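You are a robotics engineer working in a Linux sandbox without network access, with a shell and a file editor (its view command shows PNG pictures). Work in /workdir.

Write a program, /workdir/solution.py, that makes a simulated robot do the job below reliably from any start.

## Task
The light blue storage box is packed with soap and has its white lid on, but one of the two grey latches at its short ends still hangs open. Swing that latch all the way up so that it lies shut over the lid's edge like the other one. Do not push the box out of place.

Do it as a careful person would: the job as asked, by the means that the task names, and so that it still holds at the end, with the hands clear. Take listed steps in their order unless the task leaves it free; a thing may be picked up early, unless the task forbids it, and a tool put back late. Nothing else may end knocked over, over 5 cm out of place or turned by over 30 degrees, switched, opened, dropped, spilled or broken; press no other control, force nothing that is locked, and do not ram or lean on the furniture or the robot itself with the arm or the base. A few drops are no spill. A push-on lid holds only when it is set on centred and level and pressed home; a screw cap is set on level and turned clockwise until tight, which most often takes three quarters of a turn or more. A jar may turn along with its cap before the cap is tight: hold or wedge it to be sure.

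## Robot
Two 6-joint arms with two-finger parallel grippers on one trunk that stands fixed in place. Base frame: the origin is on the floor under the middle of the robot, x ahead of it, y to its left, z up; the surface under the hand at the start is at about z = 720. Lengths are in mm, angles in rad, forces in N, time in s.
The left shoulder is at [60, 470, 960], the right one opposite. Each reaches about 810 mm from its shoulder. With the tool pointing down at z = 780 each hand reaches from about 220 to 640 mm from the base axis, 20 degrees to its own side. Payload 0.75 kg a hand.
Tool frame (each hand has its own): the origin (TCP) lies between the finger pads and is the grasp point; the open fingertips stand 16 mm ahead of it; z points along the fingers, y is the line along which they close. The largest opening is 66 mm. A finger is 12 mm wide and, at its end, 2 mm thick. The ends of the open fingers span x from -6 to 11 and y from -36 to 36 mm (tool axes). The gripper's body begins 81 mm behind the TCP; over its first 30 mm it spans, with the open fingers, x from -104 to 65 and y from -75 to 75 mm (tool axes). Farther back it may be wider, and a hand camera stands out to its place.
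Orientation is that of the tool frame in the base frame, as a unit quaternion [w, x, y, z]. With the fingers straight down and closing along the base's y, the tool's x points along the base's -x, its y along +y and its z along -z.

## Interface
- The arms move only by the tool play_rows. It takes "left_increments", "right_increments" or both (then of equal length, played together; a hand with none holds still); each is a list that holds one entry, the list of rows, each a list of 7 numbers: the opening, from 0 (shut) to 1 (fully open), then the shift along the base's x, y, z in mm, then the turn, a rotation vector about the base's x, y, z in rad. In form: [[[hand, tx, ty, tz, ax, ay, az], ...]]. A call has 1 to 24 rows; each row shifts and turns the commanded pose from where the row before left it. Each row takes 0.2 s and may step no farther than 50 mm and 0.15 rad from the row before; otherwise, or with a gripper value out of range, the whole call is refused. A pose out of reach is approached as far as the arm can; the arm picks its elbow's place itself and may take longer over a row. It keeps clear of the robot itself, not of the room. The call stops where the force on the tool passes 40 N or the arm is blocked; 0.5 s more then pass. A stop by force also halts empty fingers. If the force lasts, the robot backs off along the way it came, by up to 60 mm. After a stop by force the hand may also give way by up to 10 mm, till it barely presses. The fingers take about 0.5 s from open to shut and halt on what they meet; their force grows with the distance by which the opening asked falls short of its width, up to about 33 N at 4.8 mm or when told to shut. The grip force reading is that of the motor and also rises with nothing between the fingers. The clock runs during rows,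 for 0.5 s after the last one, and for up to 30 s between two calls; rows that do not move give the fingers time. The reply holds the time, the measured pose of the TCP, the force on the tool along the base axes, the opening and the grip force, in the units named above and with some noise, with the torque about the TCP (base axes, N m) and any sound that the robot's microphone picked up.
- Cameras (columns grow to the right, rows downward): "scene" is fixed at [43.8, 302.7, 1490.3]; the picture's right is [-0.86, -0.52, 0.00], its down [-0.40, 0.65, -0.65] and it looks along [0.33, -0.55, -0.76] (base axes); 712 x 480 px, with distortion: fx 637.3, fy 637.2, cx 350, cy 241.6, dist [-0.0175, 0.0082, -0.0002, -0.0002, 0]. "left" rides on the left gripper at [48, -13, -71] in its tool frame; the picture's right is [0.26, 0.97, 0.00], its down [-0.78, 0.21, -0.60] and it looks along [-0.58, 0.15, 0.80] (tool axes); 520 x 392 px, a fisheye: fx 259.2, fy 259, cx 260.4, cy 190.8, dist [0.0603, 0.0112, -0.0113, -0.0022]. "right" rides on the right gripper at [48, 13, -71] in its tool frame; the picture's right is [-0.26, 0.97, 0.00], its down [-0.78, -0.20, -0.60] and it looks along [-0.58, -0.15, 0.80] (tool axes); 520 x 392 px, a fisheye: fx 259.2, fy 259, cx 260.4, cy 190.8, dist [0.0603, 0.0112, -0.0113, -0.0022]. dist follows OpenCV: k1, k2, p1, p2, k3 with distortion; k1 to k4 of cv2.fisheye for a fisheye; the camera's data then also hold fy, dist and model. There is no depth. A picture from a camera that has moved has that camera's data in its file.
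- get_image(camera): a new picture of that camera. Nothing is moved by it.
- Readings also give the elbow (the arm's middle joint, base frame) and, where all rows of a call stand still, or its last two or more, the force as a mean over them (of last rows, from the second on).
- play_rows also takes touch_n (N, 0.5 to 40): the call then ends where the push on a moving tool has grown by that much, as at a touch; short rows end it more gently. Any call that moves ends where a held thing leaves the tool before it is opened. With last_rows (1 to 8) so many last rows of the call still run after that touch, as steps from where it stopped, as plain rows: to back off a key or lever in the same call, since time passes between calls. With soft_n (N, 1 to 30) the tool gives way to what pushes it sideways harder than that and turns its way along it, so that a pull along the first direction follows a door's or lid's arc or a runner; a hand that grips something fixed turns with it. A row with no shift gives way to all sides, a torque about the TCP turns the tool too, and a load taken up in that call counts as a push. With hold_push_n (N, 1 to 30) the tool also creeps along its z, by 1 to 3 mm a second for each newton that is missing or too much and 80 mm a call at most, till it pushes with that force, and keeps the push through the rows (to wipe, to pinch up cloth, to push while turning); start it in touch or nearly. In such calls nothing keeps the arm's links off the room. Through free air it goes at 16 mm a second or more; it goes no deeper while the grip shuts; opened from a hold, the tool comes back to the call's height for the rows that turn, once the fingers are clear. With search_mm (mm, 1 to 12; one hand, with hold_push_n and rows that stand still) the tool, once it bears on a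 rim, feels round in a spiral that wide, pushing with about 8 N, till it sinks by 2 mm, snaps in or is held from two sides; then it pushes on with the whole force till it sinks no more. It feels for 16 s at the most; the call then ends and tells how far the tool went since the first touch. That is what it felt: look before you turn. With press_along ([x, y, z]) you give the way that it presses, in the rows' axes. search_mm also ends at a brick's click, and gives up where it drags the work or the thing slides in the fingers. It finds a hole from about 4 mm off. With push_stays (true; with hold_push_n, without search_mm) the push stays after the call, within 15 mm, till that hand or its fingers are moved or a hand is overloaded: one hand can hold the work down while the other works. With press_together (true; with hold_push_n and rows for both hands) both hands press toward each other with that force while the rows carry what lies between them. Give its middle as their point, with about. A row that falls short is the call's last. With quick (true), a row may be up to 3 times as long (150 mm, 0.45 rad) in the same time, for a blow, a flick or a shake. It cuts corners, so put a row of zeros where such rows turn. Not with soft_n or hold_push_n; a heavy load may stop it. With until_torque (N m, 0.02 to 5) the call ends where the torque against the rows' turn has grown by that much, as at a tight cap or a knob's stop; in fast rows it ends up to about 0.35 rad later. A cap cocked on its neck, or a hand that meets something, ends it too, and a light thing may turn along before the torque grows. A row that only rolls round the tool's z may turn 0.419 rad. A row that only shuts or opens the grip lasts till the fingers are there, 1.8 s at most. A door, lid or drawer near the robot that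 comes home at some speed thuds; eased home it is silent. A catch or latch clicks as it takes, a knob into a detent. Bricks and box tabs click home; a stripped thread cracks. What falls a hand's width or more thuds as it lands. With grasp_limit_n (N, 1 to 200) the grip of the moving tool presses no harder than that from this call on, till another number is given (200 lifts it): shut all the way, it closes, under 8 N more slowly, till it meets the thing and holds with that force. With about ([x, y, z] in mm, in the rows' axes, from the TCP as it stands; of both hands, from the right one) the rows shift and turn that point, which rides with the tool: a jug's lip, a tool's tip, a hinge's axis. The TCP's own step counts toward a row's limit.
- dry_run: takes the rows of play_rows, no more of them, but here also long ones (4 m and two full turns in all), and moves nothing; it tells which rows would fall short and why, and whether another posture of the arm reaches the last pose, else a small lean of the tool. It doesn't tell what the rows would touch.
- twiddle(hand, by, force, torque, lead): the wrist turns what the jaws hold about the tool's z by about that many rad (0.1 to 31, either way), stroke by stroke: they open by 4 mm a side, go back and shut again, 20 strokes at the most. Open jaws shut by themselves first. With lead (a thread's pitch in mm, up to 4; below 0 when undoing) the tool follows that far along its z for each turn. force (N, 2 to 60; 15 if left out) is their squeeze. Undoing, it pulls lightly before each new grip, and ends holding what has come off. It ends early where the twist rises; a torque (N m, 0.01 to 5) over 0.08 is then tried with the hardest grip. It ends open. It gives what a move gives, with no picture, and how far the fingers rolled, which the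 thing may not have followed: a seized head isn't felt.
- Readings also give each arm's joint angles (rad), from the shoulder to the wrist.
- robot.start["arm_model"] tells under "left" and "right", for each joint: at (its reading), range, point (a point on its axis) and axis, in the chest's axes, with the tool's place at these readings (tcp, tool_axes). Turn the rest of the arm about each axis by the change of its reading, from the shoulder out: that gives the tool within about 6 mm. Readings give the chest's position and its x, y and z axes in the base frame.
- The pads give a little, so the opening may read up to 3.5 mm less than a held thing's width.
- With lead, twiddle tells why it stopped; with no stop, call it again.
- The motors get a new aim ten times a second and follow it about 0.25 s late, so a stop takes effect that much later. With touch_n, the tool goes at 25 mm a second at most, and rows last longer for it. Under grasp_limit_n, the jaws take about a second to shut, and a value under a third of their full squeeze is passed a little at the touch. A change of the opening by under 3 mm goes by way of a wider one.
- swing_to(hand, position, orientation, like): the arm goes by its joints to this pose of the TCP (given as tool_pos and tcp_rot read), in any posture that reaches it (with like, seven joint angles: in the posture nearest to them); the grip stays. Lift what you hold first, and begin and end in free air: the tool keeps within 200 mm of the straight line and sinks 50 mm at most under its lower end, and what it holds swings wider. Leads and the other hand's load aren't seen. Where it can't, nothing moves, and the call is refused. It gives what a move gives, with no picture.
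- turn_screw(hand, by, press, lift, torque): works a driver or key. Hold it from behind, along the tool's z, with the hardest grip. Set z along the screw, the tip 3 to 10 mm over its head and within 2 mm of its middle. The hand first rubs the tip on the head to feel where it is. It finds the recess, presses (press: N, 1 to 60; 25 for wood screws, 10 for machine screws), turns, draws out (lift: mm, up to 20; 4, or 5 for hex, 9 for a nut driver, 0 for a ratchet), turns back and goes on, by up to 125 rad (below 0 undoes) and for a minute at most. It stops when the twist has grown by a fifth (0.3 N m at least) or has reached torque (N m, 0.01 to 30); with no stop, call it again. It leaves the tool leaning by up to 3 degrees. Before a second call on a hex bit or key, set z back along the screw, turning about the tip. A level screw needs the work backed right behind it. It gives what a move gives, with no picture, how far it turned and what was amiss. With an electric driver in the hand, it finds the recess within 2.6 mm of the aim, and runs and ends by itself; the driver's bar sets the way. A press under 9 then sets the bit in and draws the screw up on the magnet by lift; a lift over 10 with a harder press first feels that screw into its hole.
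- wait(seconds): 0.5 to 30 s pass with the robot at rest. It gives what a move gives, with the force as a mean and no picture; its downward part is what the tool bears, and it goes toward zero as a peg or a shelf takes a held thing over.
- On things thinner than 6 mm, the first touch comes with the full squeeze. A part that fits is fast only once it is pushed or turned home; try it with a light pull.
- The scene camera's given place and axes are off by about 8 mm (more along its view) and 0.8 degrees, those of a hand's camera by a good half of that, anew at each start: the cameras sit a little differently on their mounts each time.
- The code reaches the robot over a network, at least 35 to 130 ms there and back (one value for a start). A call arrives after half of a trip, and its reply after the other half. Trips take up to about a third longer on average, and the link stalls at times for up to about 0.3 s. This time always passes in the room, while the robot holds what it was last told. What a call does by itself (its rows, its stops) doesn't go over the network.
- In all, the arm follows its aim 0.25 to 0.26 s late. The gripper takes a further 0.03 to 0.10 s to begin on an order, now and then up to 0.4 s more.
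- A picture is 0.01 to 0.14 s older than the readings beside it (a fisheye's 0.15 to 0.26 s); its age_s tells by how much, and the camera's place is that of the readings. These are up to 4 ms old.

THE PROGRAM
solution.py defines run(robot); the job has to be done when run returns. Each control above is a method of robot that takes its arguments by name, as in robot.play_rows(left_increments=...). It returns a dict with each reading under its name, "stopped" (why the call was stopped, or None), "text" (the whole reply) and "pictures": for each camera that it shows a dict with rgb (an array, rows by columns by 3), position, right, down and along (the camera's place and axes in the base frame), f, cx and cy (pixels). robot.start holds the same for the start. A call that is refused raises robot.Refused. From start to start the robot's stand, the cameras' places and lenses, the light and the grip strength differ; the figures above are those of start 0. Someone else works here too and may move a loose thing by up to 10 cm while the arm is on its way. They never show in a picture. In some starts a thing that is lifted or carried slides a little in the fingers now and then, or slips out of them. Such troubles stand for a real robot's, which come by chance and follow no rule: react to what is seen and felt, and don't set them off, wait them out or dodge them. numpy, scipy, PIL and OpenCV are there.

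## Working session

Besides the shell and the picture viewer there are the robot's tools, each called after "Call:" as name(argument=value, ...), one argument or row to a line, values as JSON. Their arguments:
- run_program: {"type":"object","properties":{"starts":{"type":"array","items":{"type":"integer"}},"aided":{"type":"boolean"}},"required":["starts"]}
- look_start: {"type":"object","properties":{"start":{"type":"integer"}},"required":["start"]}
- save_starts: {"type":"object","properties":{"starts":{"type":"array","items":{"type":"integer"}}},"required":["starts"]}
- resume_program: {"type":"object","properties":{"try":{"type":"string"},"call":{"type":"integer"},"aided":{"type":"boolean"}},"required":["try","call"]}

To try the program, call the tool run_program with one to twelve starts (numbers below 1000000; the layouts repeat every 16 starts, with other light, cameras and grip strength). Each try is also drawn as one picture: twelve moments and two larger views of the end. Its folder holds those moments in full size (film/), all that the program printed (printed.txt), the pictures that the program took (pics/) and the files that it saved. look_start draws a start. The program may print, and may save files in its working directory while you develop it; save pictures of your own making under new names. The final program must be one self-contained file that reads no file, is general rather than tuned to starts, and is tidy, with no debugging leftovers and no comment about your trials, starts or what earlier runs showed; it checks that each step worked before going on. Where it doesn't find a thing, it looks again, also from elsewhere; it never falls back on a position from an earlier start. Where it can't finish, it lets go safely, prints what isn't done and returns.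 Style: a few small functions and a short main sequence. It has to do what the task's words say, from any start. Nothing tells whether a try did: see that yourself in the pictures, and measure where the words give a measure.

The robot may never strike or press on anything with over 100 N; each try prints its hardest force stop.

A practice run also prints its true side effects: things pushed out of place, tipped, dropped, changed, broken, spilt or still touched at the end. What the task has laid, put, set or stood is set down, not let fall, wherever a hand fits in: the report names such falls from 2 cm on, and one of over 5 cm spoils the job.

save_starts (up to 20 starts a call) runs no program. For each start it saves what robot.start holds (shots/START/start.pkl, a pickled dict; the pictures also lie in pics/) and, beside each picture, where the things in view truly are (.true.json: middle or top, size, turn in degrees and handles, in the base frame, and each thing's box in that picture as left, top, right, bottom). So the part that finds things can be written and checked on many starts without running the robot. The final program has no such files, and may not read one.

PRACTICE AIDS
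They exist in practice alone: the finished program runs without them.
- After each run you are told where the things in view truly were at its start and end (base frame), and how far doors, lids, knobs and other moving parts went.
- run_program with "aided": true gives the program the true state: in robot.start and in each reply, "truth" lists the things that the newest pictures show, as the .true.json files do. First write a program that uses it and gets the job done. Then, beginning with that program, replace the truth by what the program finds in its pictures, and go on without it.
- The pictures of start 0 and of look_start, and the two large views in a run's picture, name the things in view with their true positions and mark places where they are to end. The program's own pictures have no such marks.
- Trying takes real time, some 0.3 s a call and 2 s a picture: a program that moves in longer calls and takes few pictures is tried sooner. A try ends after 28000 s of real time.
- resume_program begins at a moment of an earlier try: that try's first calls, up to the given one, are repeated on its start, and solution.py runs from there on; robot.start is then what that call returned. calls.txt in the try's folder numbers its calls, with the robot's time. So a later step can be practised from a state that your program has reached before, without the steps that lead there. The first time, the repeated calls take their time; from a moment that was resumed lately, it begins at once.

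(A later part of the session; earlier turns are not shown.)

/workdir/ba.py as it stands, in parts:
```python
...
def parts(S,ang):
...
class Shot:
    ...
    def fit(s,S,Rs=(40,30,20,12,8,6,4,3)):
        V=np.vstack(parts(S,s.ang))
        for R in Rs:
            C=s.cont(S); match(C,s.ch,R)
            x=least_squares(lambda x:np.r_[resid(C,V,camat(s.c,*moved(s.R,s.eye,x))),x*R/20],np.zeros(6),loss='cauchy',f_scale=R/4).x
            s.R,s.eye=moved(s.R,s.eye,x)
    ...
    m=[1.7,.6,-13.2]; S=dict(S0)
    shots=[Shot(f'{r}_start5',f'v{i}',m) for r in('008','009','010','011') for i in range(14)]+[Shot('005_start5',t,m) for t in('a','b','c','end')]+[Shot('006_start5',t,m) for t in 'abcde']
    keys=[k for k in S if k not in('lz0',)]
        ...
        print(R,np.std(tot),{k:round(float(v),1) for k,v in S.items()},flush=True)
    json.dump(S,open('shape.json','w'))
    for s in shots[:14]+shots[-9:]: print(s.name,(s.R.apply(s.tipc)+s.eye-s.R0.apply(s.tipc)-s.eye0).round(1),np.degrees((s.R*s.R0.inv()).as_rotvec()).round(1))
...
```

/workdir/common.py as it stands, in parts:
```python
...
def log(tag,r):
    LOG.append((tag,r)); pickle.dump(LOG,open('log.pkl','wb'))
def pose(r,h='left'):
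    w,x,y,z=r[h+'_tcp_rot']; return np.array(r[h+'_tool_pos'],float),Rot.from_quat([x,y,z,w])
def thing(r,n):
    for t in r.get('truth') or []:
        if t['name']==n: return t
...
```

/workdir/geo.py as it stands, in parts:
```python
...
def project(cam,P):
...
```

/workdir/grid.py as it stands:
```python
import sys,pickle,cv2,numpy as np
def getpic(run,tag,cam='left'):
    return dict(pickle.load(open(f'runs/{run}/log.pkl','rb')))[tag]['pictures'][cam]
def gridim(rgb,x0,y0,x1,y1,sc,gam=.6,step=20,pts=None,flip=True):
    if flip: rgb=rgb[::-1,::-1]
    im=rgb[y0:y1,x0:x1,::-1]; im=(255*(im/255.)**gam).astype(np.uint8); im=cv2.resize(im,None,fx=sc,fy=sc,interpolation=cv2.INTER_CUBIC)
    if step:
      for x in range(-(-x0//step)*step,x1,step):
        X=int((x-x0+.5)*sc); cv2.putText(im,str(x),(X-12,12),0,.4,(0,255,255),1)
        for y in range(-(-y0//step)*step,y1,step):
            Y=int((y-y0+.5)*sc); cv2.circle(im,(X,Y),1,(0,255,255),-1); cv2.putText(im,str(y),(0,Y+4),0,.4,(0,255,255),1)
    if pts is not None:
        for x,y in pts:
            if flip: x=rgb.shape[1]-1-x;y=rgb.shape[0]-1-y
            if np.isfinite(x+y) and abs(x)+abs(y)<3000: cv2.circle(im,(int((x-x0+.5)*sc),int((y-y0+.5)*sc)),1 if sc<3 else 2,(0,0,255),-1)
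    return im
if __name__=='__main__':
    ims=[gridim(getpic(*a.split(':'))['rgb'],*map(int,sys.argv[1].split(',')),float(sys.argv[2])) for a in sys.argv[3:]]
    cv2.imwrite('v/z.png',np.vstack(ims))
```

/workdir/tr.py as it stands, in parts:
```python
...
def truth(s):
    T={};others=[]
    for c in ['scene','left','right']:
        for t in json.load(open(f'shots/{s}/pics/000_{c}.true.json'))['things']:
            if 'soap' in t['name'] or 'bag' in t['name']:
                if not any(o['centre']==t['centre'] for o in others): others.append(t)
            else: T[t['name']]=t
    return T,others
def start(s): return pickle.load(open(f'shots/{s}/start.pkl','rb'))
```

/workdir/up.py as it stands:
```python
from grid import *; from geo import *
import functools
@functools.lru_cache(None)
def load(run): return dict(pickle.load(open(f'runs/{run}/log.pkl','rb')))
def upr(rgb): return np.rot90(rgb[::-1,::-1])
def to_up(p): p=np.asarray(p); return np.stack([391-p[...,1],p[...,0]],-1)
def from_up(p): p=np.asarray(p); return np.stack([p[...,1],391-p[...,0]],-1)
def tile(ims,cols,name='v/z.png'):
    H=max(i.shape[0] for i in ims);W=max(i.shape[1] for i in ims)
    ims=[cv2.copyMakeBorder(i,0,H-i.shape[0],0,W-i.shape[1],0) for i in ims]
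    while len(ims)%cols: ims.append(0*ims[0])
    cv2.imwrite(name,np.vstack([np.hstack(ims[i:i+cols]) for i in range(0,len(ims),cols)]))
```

View /workdir/v/z.png

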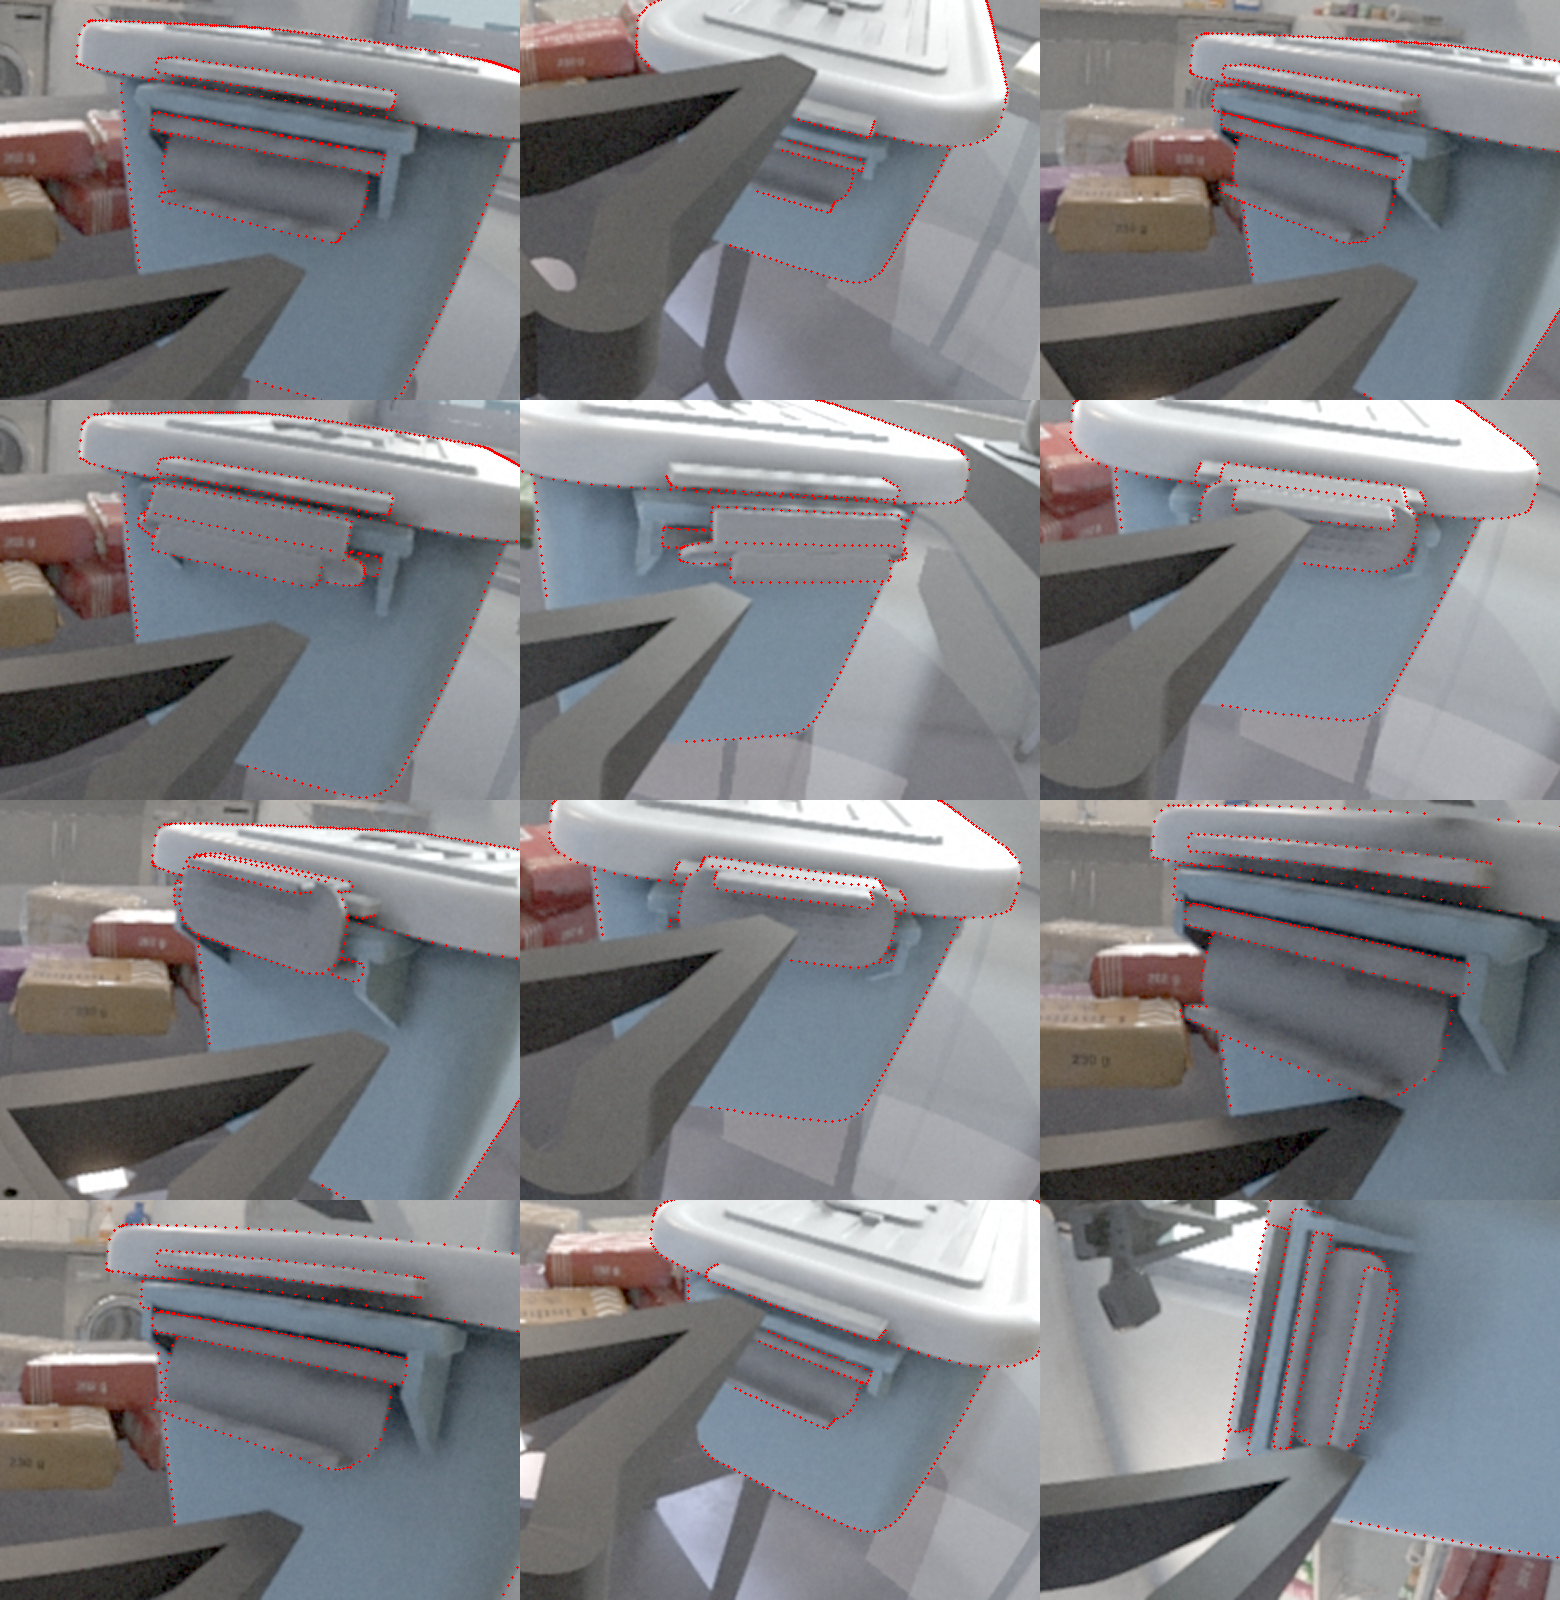

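```bash
cd /workdir && python3 - <<'E'
from up import *; from tr import *
tile([cv2.resize(start(s)['pictures']['scene']['rgb'][...,::-1],None,fx=.62,fy=.62,interpolation=cv2.INTER_AREA) for s in range(16)],4)
for s in range(16):
    T,o=truth(s); print(s,{k:(v.get('centre') or v.get('pivot'),v.get('size'),v.get('turn'),v.get('now')) for k,v in T.items()}) if s<2 else None
print(start(0).keys())
E
```

```text
0 {'blue box right latch': ([331.0, -29.0, 831.0], None, None, 168.0), 'box lid': ([397.0, -170.0, 870.0], [322.0, 200.0, 21.0], None, None), 'lid carry handle': ([420.0, -159.0, 877.0], None, None, -0.0), 'storage box': ([397.0, -170.0, 795.0], [322.0, 190.0, 150.0], None, None), 'blue box left latch': ([466.0, -318.0, 860.0], None, None, 0.0)}
1 {'blue box right latch': ([431.0, -29.0, 831.0], None, None, 168.0), 'box lid': ([497.0, -170.0, 870.0], [322.0, 200.0, 21.0], None, None), 'lid carry handle': ([520.0, -159.0, 877.0], None, None, -0.0), 'storage box': ([497.0, -170.0, 795.0], [322.0, 190.0, 150.0], None, None), 'blue box left latch': ([566.0, -318.0, 860.0], None, None, 0.0)}
dict_keys(['stopped', 'text', 'time_s', 'left_tool_pos', 'left_tcp_rot', 'left_contact_force', 'left_ft_torque', 'left_width', 'left_grasp_force', 'left_joint angles', 'left_elbow', 'right_tool_pos', 'right_tcp_rot', 'right_contact_force', 'right_ft_torque', 'right_width', 'right_grasp_force', 'right_joint angles', 'right_elbow', 'chest position', 'chest axes', 'pictures', 'arm_model'])
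```

View /workdir/v/z.png

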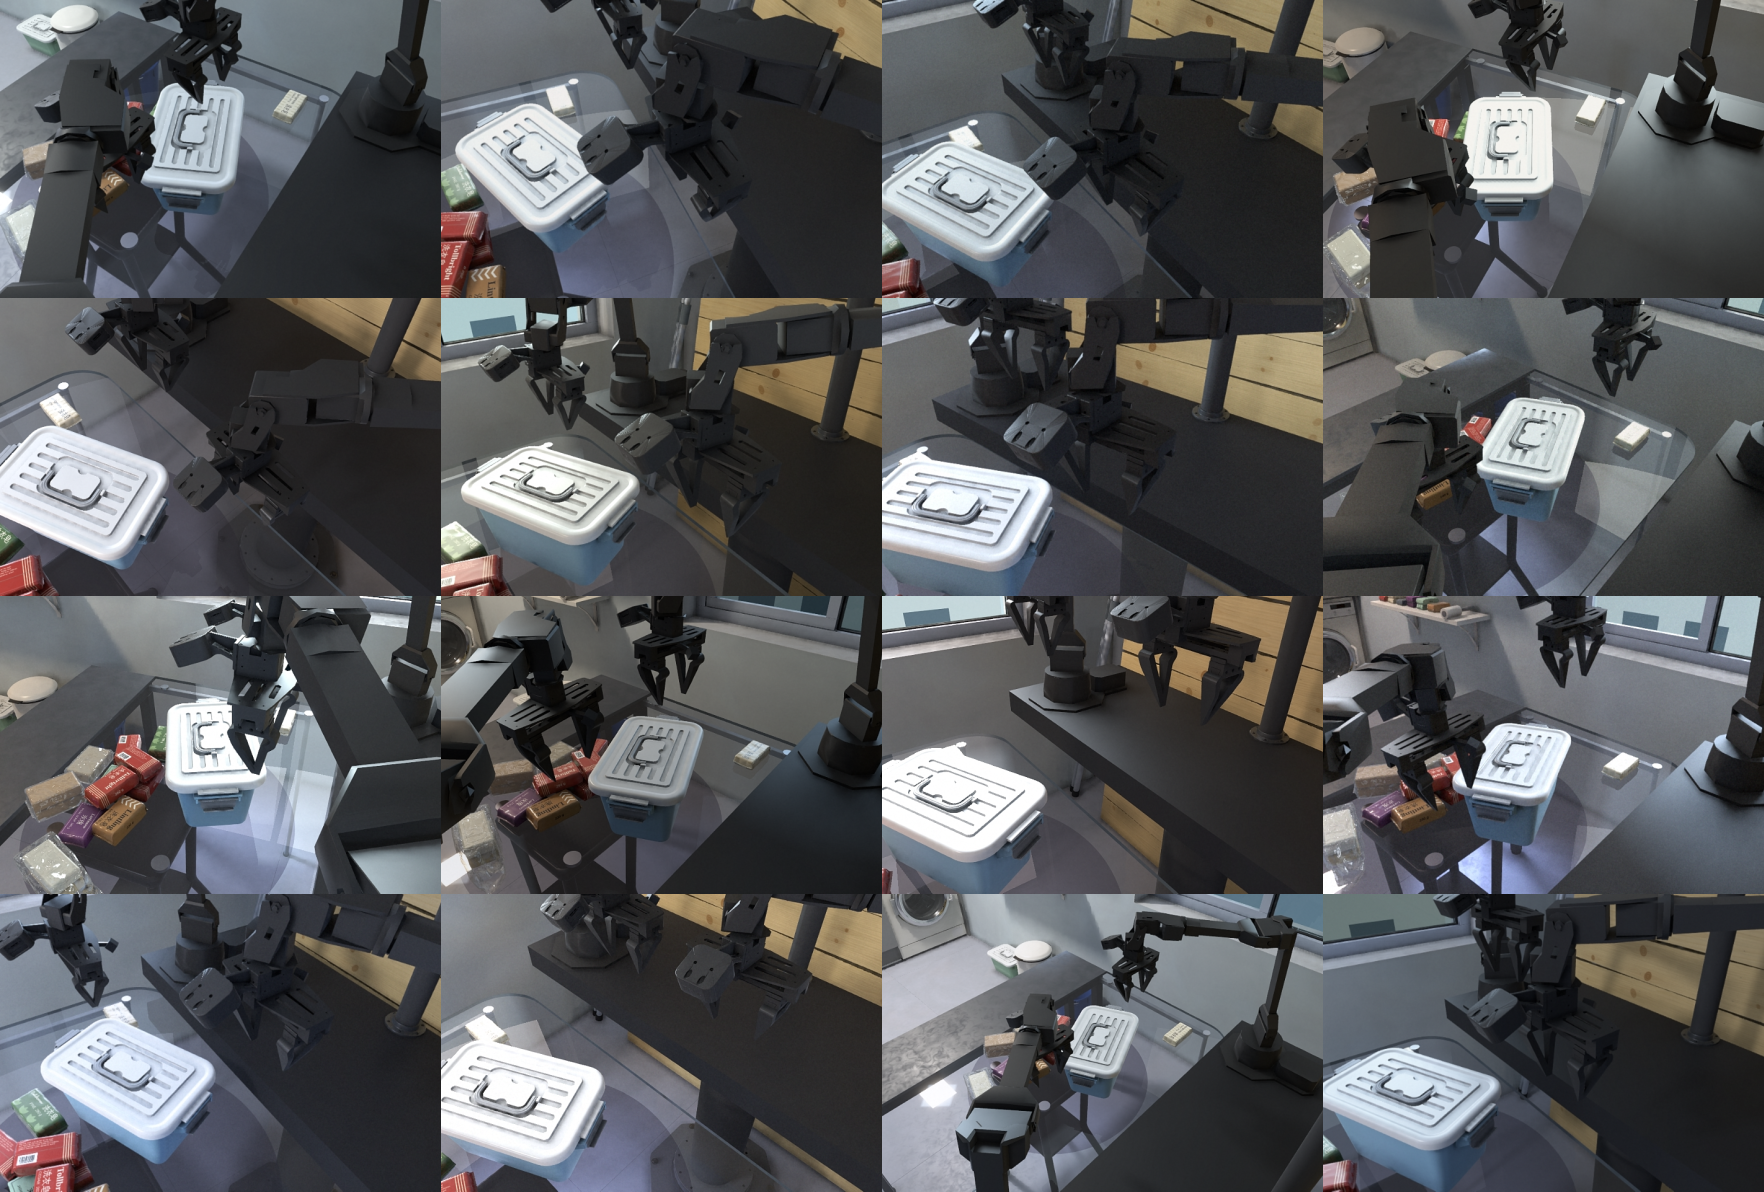

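Call:
save_starts(
  starts=[16,17,18,19,20,21,22,23,24,25,26,27,28,29,30,31,32,33,34,35],
)

```text
shots/16: start.pkl, pics/000_scene.true.json, pics/000_right.true.json, pics/000_left.true.json
shots/17: start.pkl, pics/000_scene.true.json, pics/000_right.true.json, pics/000_left.true.json
shots/18: start.pkl, pics/000_scene.true.json, pics/000_right.true.json, pics/000_left.true.json
shots/19: start.pkl, pics/000_scene.true.json, pics/000_right.true.json, pics/000_left.true.json
shots/20: start.pkl, pics/000_scene.true.json, pics/000_right.true.json, pics/000_left.true.json
shots/21: start.pkl, pics/000_scene.true.json, pics/000_right.true.json, pics/000_left.true.json
shots/22: start.pkl, pics/000_scene.true.json, pics/000_right.true.json, pics/000_left.true.json
shots/23: start.pkl, pics/000_scene.true.json, pics/000_right.true.json, pics/000_left.true.json
shots/24: start.pkl, pics/000_scene.true.json, pics/000_right.true.json, pics/000_left.true.json
shots/25: start.pkl, pics/000_scene.true.json, pics/000_right.true.json, pics/000_left.true.json
shots/26: start.pkl, pics/000_scene.true.json, pics/000_right.true.json, pics/000_left.true.json
shots/27: start.pkl, pics/000_scene.true.json, pics/000_right.true.json, pics/000_left.true.json
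shots/28: start.pkl, pics/000_scene.true.json, pics/000_right.true.json, pics/000_left.true.json
shots/29: start.pkl, pics/000_scene.true.json, pics/000_right.true.json, pics/000_left.true.json
shots/30: start.pkl, pics/000_scene.true.json, pics/000_right.true.json, pics/000_left.true.json
shots/31: start.pkl, pics/000_scene.true.json, pics/000_right.true.json, pics/000_left.true.json
shots/32: start.pkl, pics/000_scene.true.json, pics/000_right.true.json, pics/000_left.true.json
shots/33: start.pkl, pics/000_scene.true.json, pics/000_right.true.json, pics/000_left.true.json
shots/34: start.pkl, pics/000_scene.true.json, pics/000_right.true.json, pics/000_left.true.json
shots/35: start.pkl, pics/000_scene.true.json, pics/000_right.true.json, pics/000_left.true.json
```

Call:
save_starts(
  starts=[36,37,38,39,40,41,42,43,44,45,46,47,48,49,50,51,52,53,54,55],
)

```text
shots/36: start.pkl, pics/000_scene.true.json, pics/000_right.true.json, pics/000_left.true.json
shots/37: start.pkl, pics/000_scene.true.json, pics/000_right.true.json, pics/000_left.true.json
shots/38: start.pkl, pics/000_scene.true.json, pics/000_right.true.json, pics/000_left.true.json
shots/39: start.pkl, pics/000_scene.true.json, pics/000_right.true.json, pics/000_left.true.json
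shots/40: start.pkl, pics/000_scene.true.json, pics/000_right.true.json, pics/000_left.true.json
shots/41: start.pkl, pics/000_scene.true.json, pics/000_right.true.json, pics/000_left.true.json
shots/42: start.pkl, pics/000_scene.true.json, pics/000_right.true.json, pics/000_left.true.json
shots/43: start.pkl, pics/000_scene.true.json, pics/000_right.true.json, pics/000_left.true.json
shots/44: start.pkl, pics/000_scene.true.json, pics/000_right.true.json, pics/000_left.true.json
shots/45: start.pkl, pics/000_scene.true.json, pics/000_right.true.json, pics/000_left.true.json
shots/46: start.pkl, pics/000_scene.true.json, pics/000_right.true.json, pics/000_left.true.json
shots/47: start.pkl, pics/000_scene.true.json, pics/000_right.true.json, pics/000_left.true.json
shots/48: start.pkl, pics/000_scene.true.json, pics/000_right.true.json, pics/000_left.true.json
shots/49: start.pkl, pics/000_scene.true.json, pics/000_right.true.json, pics/000_left.true.json
shots/50: start.pkl, pics/000_scene.true.json, pics/000_right.true.json, pics/000_left.true.json
shots/51: start.pkl, pics/000_scene.true.json, pics/000_right.true.json, pics/000_left.true.json
shots/52: start.pkl, pics/000_scene.true.json, pics/000_right.true.json, pics/000_left.true.json
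shots/53: start.pkl, pics/000_scene.true.json, pics/000_right.true.json, pics/000_left.true.json
shots/54: start.pkl, pics/000_scene.true.json, pics/000_right.true.json, pics/000_left.true.json
shots/55: start.pkl, pics/000_scene.true.json, pics/000_right.true.json, pics/000_left.true.json
```

```bash
cd /workdir && cat > coarse.py <<'E'
from up import *; from tr import *
from scipy.spatial.transform import Rotation as Rot
import time
def outline(a,b,r,n=5):
    t=np.linspace(0,np.pi/2,n); q=np.c_[a-r+r*np.cos(t),b-r+r*np.sin(t)]
    return np.vstack([q*s for s in((1,1),(1,-1),(-1,1),(-1,-1))])
def find_lid(pic,cell=4):
    x,y=np.mgrid[50:850:cell,-600:600:cell]
    px=project(pic,np.dstack([x,y,np.full(x.shape,868)])).astype(np.float32)
    white=np.log(cv2.GaussianBlur(pic['rgb'].astype(np.float32),(0,0),1).min(2)+10)
    flat=cv2.remap(white,px,None,cv2.INTER_LINEAR,borderValue=np.nan)
    gx,gy=np.nan_to_num(np.gradient(flat)); n=np.hypot(gx,gy)+.05; gx/=n; gy/=n
    bright=np.nan_to_num(np.clip(flat-np.nanpercentile(flat,97)+.6,-.3,.3)/.3)
    kx,ky=np.mgrid[-45:46,-45:46]*cell; best=[]
    for yaw in np.radians(np.arange(0,180,3)):
        u,v=abs(kx*np.cos(yaw)+ky*np.sin(yaw))-110,abs(ky*np.cos(yaw)-kx*np.sin(yaw))-59
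        inside=1/(1+np.exp((np.hypot(u.clip(0),v.clip(0))-41)/2.5))
        ex,ey=np.gradient(inside); tot=np.hypot(ex,ey).sum()
        e=cv2.filter2D(gx,-1,ex/tot,borderType=0)+cv2.filter2D(gy,-1,ey/tot,borderType=0); b=cv2.filter2D(bright,-1,inside/inside.sum(),borderType=0)
        sc=e+.3*b
        i=sc.argmax(); best.append((sc.flat[i],x.flat[i],y.flat[i],np.degrees(yaw),e.flat[i],b.flat[i]))
    best=np.array(sorted(best)[::-1]); o=best[(np.hypot(*(best[:,1:3]-best[0,1:3]).T)>50)|(abs((best[:,3]-best[0,3]+90)%180-90)>20)]
    return best[0],o[0,0]
if __name__=='__main__':
  np.set_printoptions(suppress=True,linewidth=220)
  for s in range(56):
    T,_=truth(s); c=T['box lid']['centre']; st=start(s); t=time.time(); row=[]
    for cam in('scene','left','right'):
        b,o=find_lid(st['pictures'][cam]); row.append('%s %.2f (%4d %4d %4d) e%.2f b%.2f o%.2f'%(cam[0],b[0],b[1]-c[0],b[2]-c[1],b[3]-115,b[4],b[5],o))
    print(s,c[:2],[ (k[9],v['now']) for k,v in T.items() if 'latch' in k and v['now']>1],' | '.join(row),round(time.time()-t,1))
E
python3 coarse.py
```

```text
0 [397.0, -170.0] [('r', 168.0)] s 0.67 (  -7   -2    0) e0.46 b0.70 o0.42 | l 0.51 ( 309  214  -13) e0.33 b0.61 o0.49 | r 0.52 (   1   10    2) e0.28 b0.79 o0.47 2.3
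1 [497.0, -170.0] [('r', 168.0)] s 0.68 (   9    2    0) e0.46 b0.74 o0.50 | l 0.50 (-171  602  -40) e0.32 b0.59 o0.36 | r 0.64 (  21  -18    2) e0.40 b0.82 o0.49 2.2
2 [447.0, -170.0] [('r', 168.0)] s 0.70 (   7   -6    0) e0.46 b0.82 o0.52 | l 0.46 (-121  578  -40) e0.30 b0.55 o0.43 | r 0.76 (  -1    2    2) e0.51 b0.82 o0.48 2.3
3 [397.0, -170.0] [('r', 168.0)] s 0.74 (  -7  -14    2) e0.48 b0.85 o0.50 | l 0.35 ( -19  -10   -4) e0.24 b0.35 o0.34 | r 0.58 (   9   22    4) e0.35 b0.79 o0.46 2.2
4 [497.0, -170.0] [('r', 168.0)] s 0.76 (  13  -22    0) e0.50 b0.87 o0.39 | l 0.41 ( 293  534  -79) e0.29 b0.38 o0.40 | r 0.68 (  -3  -10    2) e0.47 b0.68 o0.51 2.1
5 [447.0, -170.0] [('r', 168.0)] s 0.83 (   3  -10    2) e0.58 b0.84 o0.51 | l 0.33 ( -81  606  -40) e0.21 b0.42 o0.32 | r 0.56 (   3   22   -4) e0.37 b0.65 o0.38 2.3
6 [397.0, -170.0] [('r', 168.0)] s 0.67 (   5  -18    0) e0.43 b0.79 o0.44 | l 0.42 ( 401  538  -79) e0.29 b0.43 o0.35 | r 0.71 (  -3  -22    0) e0.50 b0.68 o0.55 2.2
7 [497.0, -170.0] [('r', 168.0)] s 0.89 (  17  -18    2) e0.62 b0.89 o0.42 | l 0.36 ( 349  562  -85) e0.24 b0.41 o0.33 | r 0.65 (  25  -58   -4) e0.42 b0.77 o0.53 2.2
8 [447.0, -170.0] [('r', 168.0)] s 0.57 (  11  -30    2) e0.41 b0.54 o0.40 | l 0.54 ( -49  -30    2) e0.32 b0.74 o0.47 | r 0.52 (  15  -22    4) e0.32 b0.65 o0.49 2.3
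9 [397.0, -170.0] [('r', 168.0)] s 0.90 (  -7   -6    0) e0.63 b0.88 o0.47 | l 0.44 ( 329  158   41) e0.30 b0.46 o0.35 | r 0.63 (  13  -22    2) e0.41 b0.75 o0.46 2.3
10 [497.0, -170.0] [('r', 168.0)] s 0.68 (  -3  -26   -4) e0.41 b0.89 o0.50 | l 0.51 (-179  630  -43) e0.32 b0.62 o0.45 | r 0.70 (   1    6    2) e0.47 b0.76 o0.55 2.1
11 [447.0, -170.0] [('r', 168.0)] s 0.76 (  23   -6    2) e0.52 b0.78 o0.48 | l 0.49 ( 283  266  -37) e0.41 b0.27 o0.45 | r 0.62 (  -9   -2   -4) e0.42 b0.69 o0.55 1.9
12 [397.0, -170.0] [('r', 168.0)] s 0.79 (   5  -10    0) e0.51 b0.93 o0.48 | l 0.54 ( 333  154   44) e0.31 b0.77 o0.40 | r 0.44 ( 317  -50  -34) e0.33 b0.37 o0.43 1.8
13 [497.0, -170.0] [('r', 168.0)] s 0.71 (   5  -14    0) e0.45 b0.86 o0.44 | l 0.54 (-191  618  -40) e0.32 b0.73 o0.44 | r 0.78 (   9    6    4) e0.49 b0.99 o0.55 1.7
14 [447.0, -170.0] [('r', 168.0)] s 0.74 (  11  -22    2) e0.50 b0.79 o0.50 | l 0.51 ( 291  270  -22) e0.28 b0.77 o0.49 | r 0.66 (  -1  -14    2) e0.45 b0.70 o0.54 1.6
15 [447.0, -170.0] [('r', 168.0)] s 0.75 (   3   10    0) e0.50 b0.86 o0.54 | l 0.61 ( 263  278  -31) e0.44 b0.57 o0.50 | r 0.67 ( -13  -22   -4) e0.46 b0.70 o0.60 1.8
16 [397.0, -170.0] [('r', 168.0)] s 0.76 (   9  -26    0) e0.47 b0.94 o0.50 | l 0.43 ( -27  -22    0) e0.28 b0.52 o0.40 | r 0.43 (   9   -2    2) e0.26 b0.57 o0.39 1.8
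17 [497.0, -170.0] [('r', 168.0)] s 0.79 (  -3   18    2) e0.51 b0.94 o0.52 | l 0.49 ( 277  254  -34) e0.25 b0.77 o0.45 | r 0.91 (  17    2    4) e0.63 b0.94 o0.60 2.0
18 [447.0, -170.0] [('r', 168.0)] s 0.81 (  -1   -6    0) e0.55 b0.87 o0.54 | l 0.43 (-105  658  -43) e0.25 b0.60 o0.36 | r 0.65 (  -1   10    2) e0.45 b0.66 o0.49 1.8
19 [397.0, -170.0] [('r', 168.0)] s 0.79 (  17  -10    0) e0.53 b0.84 o0.44 | l 0.39 ( -75  646  -43) e0.33 b0.20 o0.38 | r 0.57 (  17   14    8) e0.35 b0.75 o0.48 1.7
20 [497.0, -170.0] [('r', 168.0)] s 0.93 (   1  -22    0) e0.66 b0.89 o0.53 | l 0.47 (-203  570  -40) e0.28 b0.61 o0.43 | r 0.61 ( -19  -14    0) e0.41 b0.68 o0.54 2.1
21 [447.0, -170.0] [('r', 168.0)] s 0.61 (   7  -26    0) e0.43 b0.61 o0.48 | l 0.49 ( 251  250  -28) e0.40 b0.29 o0.40 | r 0.65 ( -21   18   -4) e0.44 b0.70 o0.56 2.3
22 [397.0, -170.0] [('r', 168.0)] s 0.90 (   9  -18    0) e0.63 b0.91 o0.46 | l 0.44 (-119  634  -34) e0.32 b0.41 o0.42 | r 0.66 (  -7  -14    0) e0.44 b0.73 o0.45 2.1
23 [497.0, -170.0] [('r', 168.0)] s 0.70 (   5   10    0) e0.45 b0.84 o0.43 | l 0.41 (-131  630  -40) e0.23 b0.61 o0.36 | r 0.71 (  13  -14    0) e0.45 b0.86 o0.60 1.9
24 [447.0, -170.0] [('r', 168.0)] s 0.74 (  19  -18    0) e0.48 b0.87 o0.47 | l 0.51 (-149  578  -40) e0.33 b0.60 o0.47 | r 0.58 (  27  -42    4) e0.40 b0.61 o0.50 1.9
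25 [397.0, -170.0] [('r', 168.0)] s 0.75 (   1  -46    0) e0.52 b0.78 o0.46 | l 0.42 ( -15    2   -4) e0.29 b0.44 o0.34 | r 0.57 (   5  -18    2) e0.38 b0.64 o0.43 1.7
26 [497.0, -170.0] [('r', 168.0)] s 0.77 (  17  -22    0) e0.50 b0.91 o0.47 | l 0.60 ( 217  238  -34) e0.45 b0.51 o0.52 | r 0.73 (   1    6    2) e0.50 b0.77 o0.51 1.7
27 [447.0, -170.0] [('r', 168.0)] s 0.63 (   3  -26   -4) e0.38 b0.82 o0.52 | l 0.33 ( -93  594  -40) e0.31 b0.08 o0.30 | r 0.62 ( -17    2   -4) e0.44 b0.61 o0.47 2.3
28 [397.0, -170.0] [('r', 168.0)] s 0.92 (   9  -10    0) e0.64 b0.91 o0.47 | l 0.35 ( -75  662  -37) e0.29 b0.21 o0.32 | r 0.56 ( -19   14    2) e0.35 b0.71 o0.41 2.4
29 [497.0, -170.0] [('r', 168.0)] s 0.78 (   1   -2    0) e0.54 b0.80 o0.43 | l 0.41 (-123  670  -40) e0.23 b0.60 o0.37 | r 0.57 (  17  -10    4) e0.38 b0.63 o0.55 2.0
30 [447.0, -170.0] [('r', 168.0)] s 0.59 (  -9    2    0) e0.39 b0.66 o0.47 | l 0.40 ( 391  550  -82) e0.26 b0.44 o0.36 | r 0.57 (  11  -14    2) e0.37 b0.67 o0.50 2.0
31 [447.0, -170.0] [('r', 168.0)] s 0.83 ( -17  -18    0) e0.57 b0.86 o0.53 | l 0.37 (-101  646  -40) e0.25 b0.42 o0.33 | r 0.71 (  -9  -18   -4) e0.47 b0.79 o0.51 2.3
32 [397.0, -170.0] [('r', 168.0)] s 0.77 (   5    6    0) e0.50 b0.90 o0.47 | l 0.41 ( -71  702  -28) e0.22 b0.63 o0.41 | r 0.68 (   5   10    2) e0.43 b0.81 o0.45 2.2
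33 [497.0, -170.0] [('r', 168.0)] s 0.64 (  21    2    0) e0.45 b0.63 o0.48 | l 0.47 (-139  594  -43) e0.31 b0.54 o0.37 | r 0.72 (  13  -14    4) e0.47 b0.82 o0.51 2.2
34 [447.0, -170.0] [('r', 168.0)] s 0.70 (  11   10    0) e0.47 b0.78 o0.42 | l 0.39 ( -61  706  -40) e0.25 b0.46 o0.32 | r 0.52 (  -5   30   38) e0.33 b0.64 o0.51 2.2
35 [397.0, -170.0] [('r', 168.0)] s 0.95 (   9  -22    2) e0.68 b0.90 o0.48 | l 0.48 ( 209  242   50) e0.40 b0.27 o0.42 | r 0.47 (   9   -2    4) e0.30 b0.57 o0.28 1.6
36 [497.0, -170.0] [('r', 168.0)] s 0.73 (   5    6    2) e0.50 b0.75 o0.59 | l 0.39 (-155  666   62) e0.20 b0.63 o0.39 | r 0.59 ( -11   -6    0) e0.41 b0.59 o0.44 1.7
37 [447.0, -170.0] [('r', 168.0)] s 0.69 (  15  -10    2) e0.48 b0.70 o0.40 | l 0.47 ( 175  258   50) e0.33 b0.45 o0.46 | r 0.53 (  -9   10   -4) e0.34 b0.65 o0.44 1.8
38 [397.0, -170.0] [('r', 168.0)] s 0.89 ( -15   -2    0) e0.62 b0.91 o0.43 | l 0.41 ( 433  546  -82) e0.26 b0.51 o0.41 | r 0.50 (  -7  -10    0) e0.30 b0.67 o0.39 1.7
39 [497.0, -170.0] [('r', 168.0)] s 0.73 (  -7  -10    0) e0.49 b0.80 o0.42 | l 0.48 ( 301  526  -82) e0.33 b0.48 o0.38 | r 0.67 (  21  -42    2) e0.41 b0.86 o0.56 2.0
40 [447.0, -170.0] [('r', 168.0)] s 0.64 (  11   10    2) e0.50 b0.46 o0.39 | l 0.44 (-113  578  -43) e0.27 b0.56 o0.43 | r 0.51 (  15  -18    4) e0.33 b0.62 o0.49 1.9
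41 [397.0, -170.0] [('r', 168.0)] s 0.75 (  13  -22    0) e0.52 b0.77 o0.53 | l 0.45 ( -11   14   -4) e0.30 b0.49 o0.38 | r 0.56 (  17  -14    2) e0.39 b0.57 o0.51 2.3
42 [497.0, -170.0] [('r', 168.0)] s 0.84 (  -7   -6    0) e0.57 b0.90 o0.55 | l 0.38 ( 157  218   50) e0.37 b0.05 o0.36 | r 0.67 (   1   -6    0) e0.45 b0.73 o0.53 1.6
43 [447.0, -170.0] [('r', 168.0)] s 0.77 (  -9   22    0) e0.54 b0.79 o0.46 | l 0.38 ( 187  334   47) e0.30 b0.26 o0.37 | r 0.47 ( -21   10   -7) e0.32 b0.49 o0.46 1.6
44 [397.0, -170.0] [('r', 168.0)] s 0.90 (  21    2    2) e0.64 b0.89 o0.46 | l 0.32 ( -59  638  -40) e0.25 b0.23 o0.30 | r 0.56 ( -15   10    2) e0.37 b0.63 o0.34 1.6
45 [497.0, -170.0] [('r', 168.0)] s 0.60 (  17    2    0) e0.42 b0.62 o0.50 | l 0.50 ( 145  258   47) e0.35 b0.48 o0.38 | r 0.77 (  21    6    4) e0.54 b0.78 o0.54 1.7
46 [447.0, -170.0] [('r', 168.0)] s 0.87 (   7   -6    0) e0.61 b0.89 o0.51 | l 0.45 ( 303  138   44) e0.30 b0.51 o0.39 | r 0.62 (  11  -10    2) e0.44 b0.58 o0.46 1.8
47 [447.0, -170.0] [('r', 168.0)] s 0.64 (  15  -22    0) e0.48 b0.54 o0.35 | l 0.44 (-101  -42   -4) e0.29 b0.52 o0.43 | r 0.67 (  -5   -6   -4) e0.45 b0.72 o0.52 1.6
48 [397.0, -170.0] [('r', 168.0)] s 0.83 (  -7    6    2) e0.59 b0.81 o0.43 | l 0.42 ( 413  614  -79) e0.28 b0.48 o0.42 | r 0.58 (   1    6    2) e0.38 b0.67 o0.37 1.6
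49 [497.0, -170.0] [('r', 168.0)] s 0.74 (  13   -2    2) e0.50 b0.80 o0.44 | l 0.38 (-207  642  -40) e0.24 b0.48 o0.34 | r 0.67 (   9   -6    4) e0.45 b0.73 o0.52 1.6
50 [447.0, -170.0] [('r', 168.0)] s 0.61 (  15  -10    0) e0.46 b0.50 o0.41 | l 0.38 (-109  626  -40) e0.25 b0.43 o0.36 | r 0.73 (  -5    6    2) e0.50 b0.76 o0.56 1.5
51 [397.0, -170.0] [('r', 168.0)] s 0.66 ( -11  -14    0) e0.45 b0.72 o0.44 | l 0.33 ( -67  710  -25) e0.25 b0.29 o0.32 | r 0.50 (  29   14   32) e0.29 b0.68 o0.44 1.7
52 [497.0, -170.0] [('r', 168.0)] s 0.60 (   1  -10    0) e0.35 b0.85 o0.46 | l 0.48 ( 313  562  -82) e0.30 b0.58 o0.47 | r 0.67 (  -7  -18    0) e0.45 b0.74 o0.52 1.6
53 [447.0, -170.0] [('r', 168.0)] s 0.65 (  -9  -18    2) e0.37 b0.91 o0.48 | l 0.56 ( 247  278  -25) e0.35 b0.73 o0.54 | r 0.66 ( -13   10   -4) e0.45 b0.68 o0.51 1.5
54 [397.0, -170.0] [('r', 168.0)] s 0.74 (  -3    6    0) e0.52 b0.75 o0.46 | l 0.37 ( -23  690  -37) e0.25 b0.41 o0.32 | r 0.61 (  -3  -18    0) e0.40 b0.70 o0.47 1.5
55 [497.0, -170.0] [('r', 168.0)] s 0.76 (  -3  -10    0) e0.51 b0.85 o0.49 | l 0.48 (-191  578  -43) e0.28 b0.68 o0.46 | r 0.64 (  13  -18    0) e0.48 b0.53 o0.57 1.5
```

```bash
cd /workdir && python3 - <<'E'
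from up import *
ims=[]
for r in ['007_start0','007_start4','007_start8','007_start9']:
    L=load(r)
    for t in ['start','0','a']: ims.append(gridim(L[t]['pictures']['left']['rgb'],0,0,520,392,.85,.7,0,flip=False))
    m=np.exp(np.mean([np.log(L[t]['pictures']['left']['rgb']+1.) for t in ['start','0','a']],0))
    ims.append(gridim(m,0,0,520,392,.85,.7,0,flip=False))
tile(ims,4)
E
```

```text
(no output)
```

View /workdir/v/z.png

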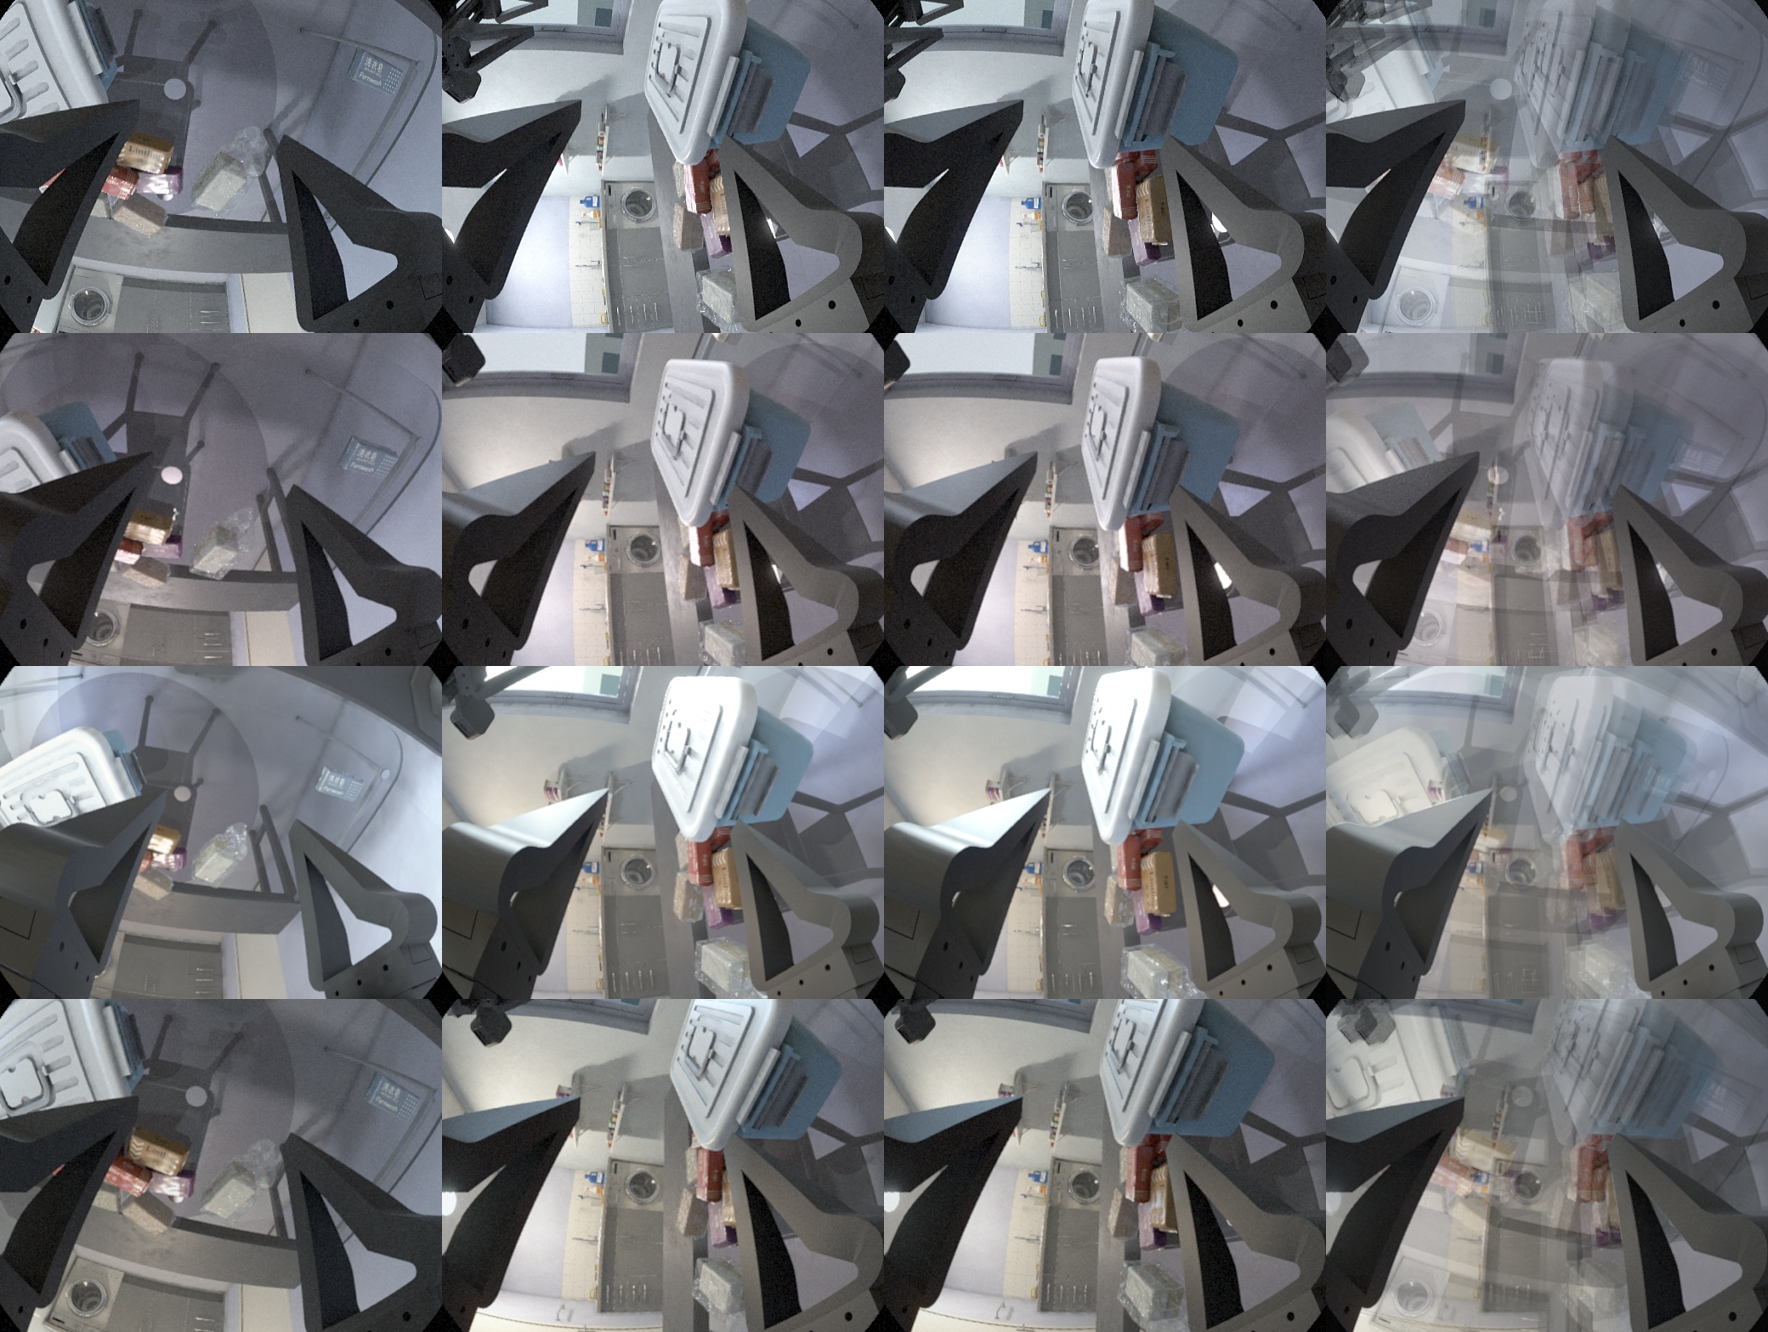

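```bash
cd /workdir && cat > pl2.py <<'E'
from ba import *
import matplotlib; matplotlib.use('Agg'); import matplotlib.pyplot as plt
S=json.load(open('shape.json')); m=[1.7,.6,-13.2]
fig,ax=plt.subplots(4,5,figsize=(18,14))
for a,t in zip(ax.flat,['e']+[f's{i}' for i in range(19)]):
    s=Shot('006_start5',t,m); s.fit(S); r=load('006_start5')[t]; p,R=pose(r['last']); Rc=Rot.from_matrix(np.array([s.c[k] for k in('right','down','along')]).T)
    tip=s.R.apply(s.tipc)+s.eye; Rt=s.R*Rc.inv()*R
    F=tip+Rt.apply([[0,0.3,0],[0,2.3,0],[0,22,-54],[0,6.5,-54]]); a.fill(F[:,0],F[:,2],'k',alpha=.5)
    for V in parts(S,s.ang):
        h=ConvexHull(V[:,[0,2]]).vertices; a.fill(V[h,0],V[h,2],alpha=.5)
    a.set_xlim(-30,45);a.set_ylim(-40,35);a.set_aspect(1);a.grid();a.set_title(f"{t} {s.ang} {tip.round(1)} {thing(r,'blue box right latch')['pivot'][:2]}",fontsize=9)
plt.tight_layout();plt.savefig('v/z.png',dpi=85)
E
python3 pl2.py
```

```text
Traceback (most recent call last):
  File "/workdir/pl2.py", line 2, in <module>
    import matplotlib; matplotlib.use('Agg'); import matplotlib.pyplot as plt
    ^^^^^^^^^^^^^^^^^
ModuleNotFoundError: No module named 'matplotlib'
```

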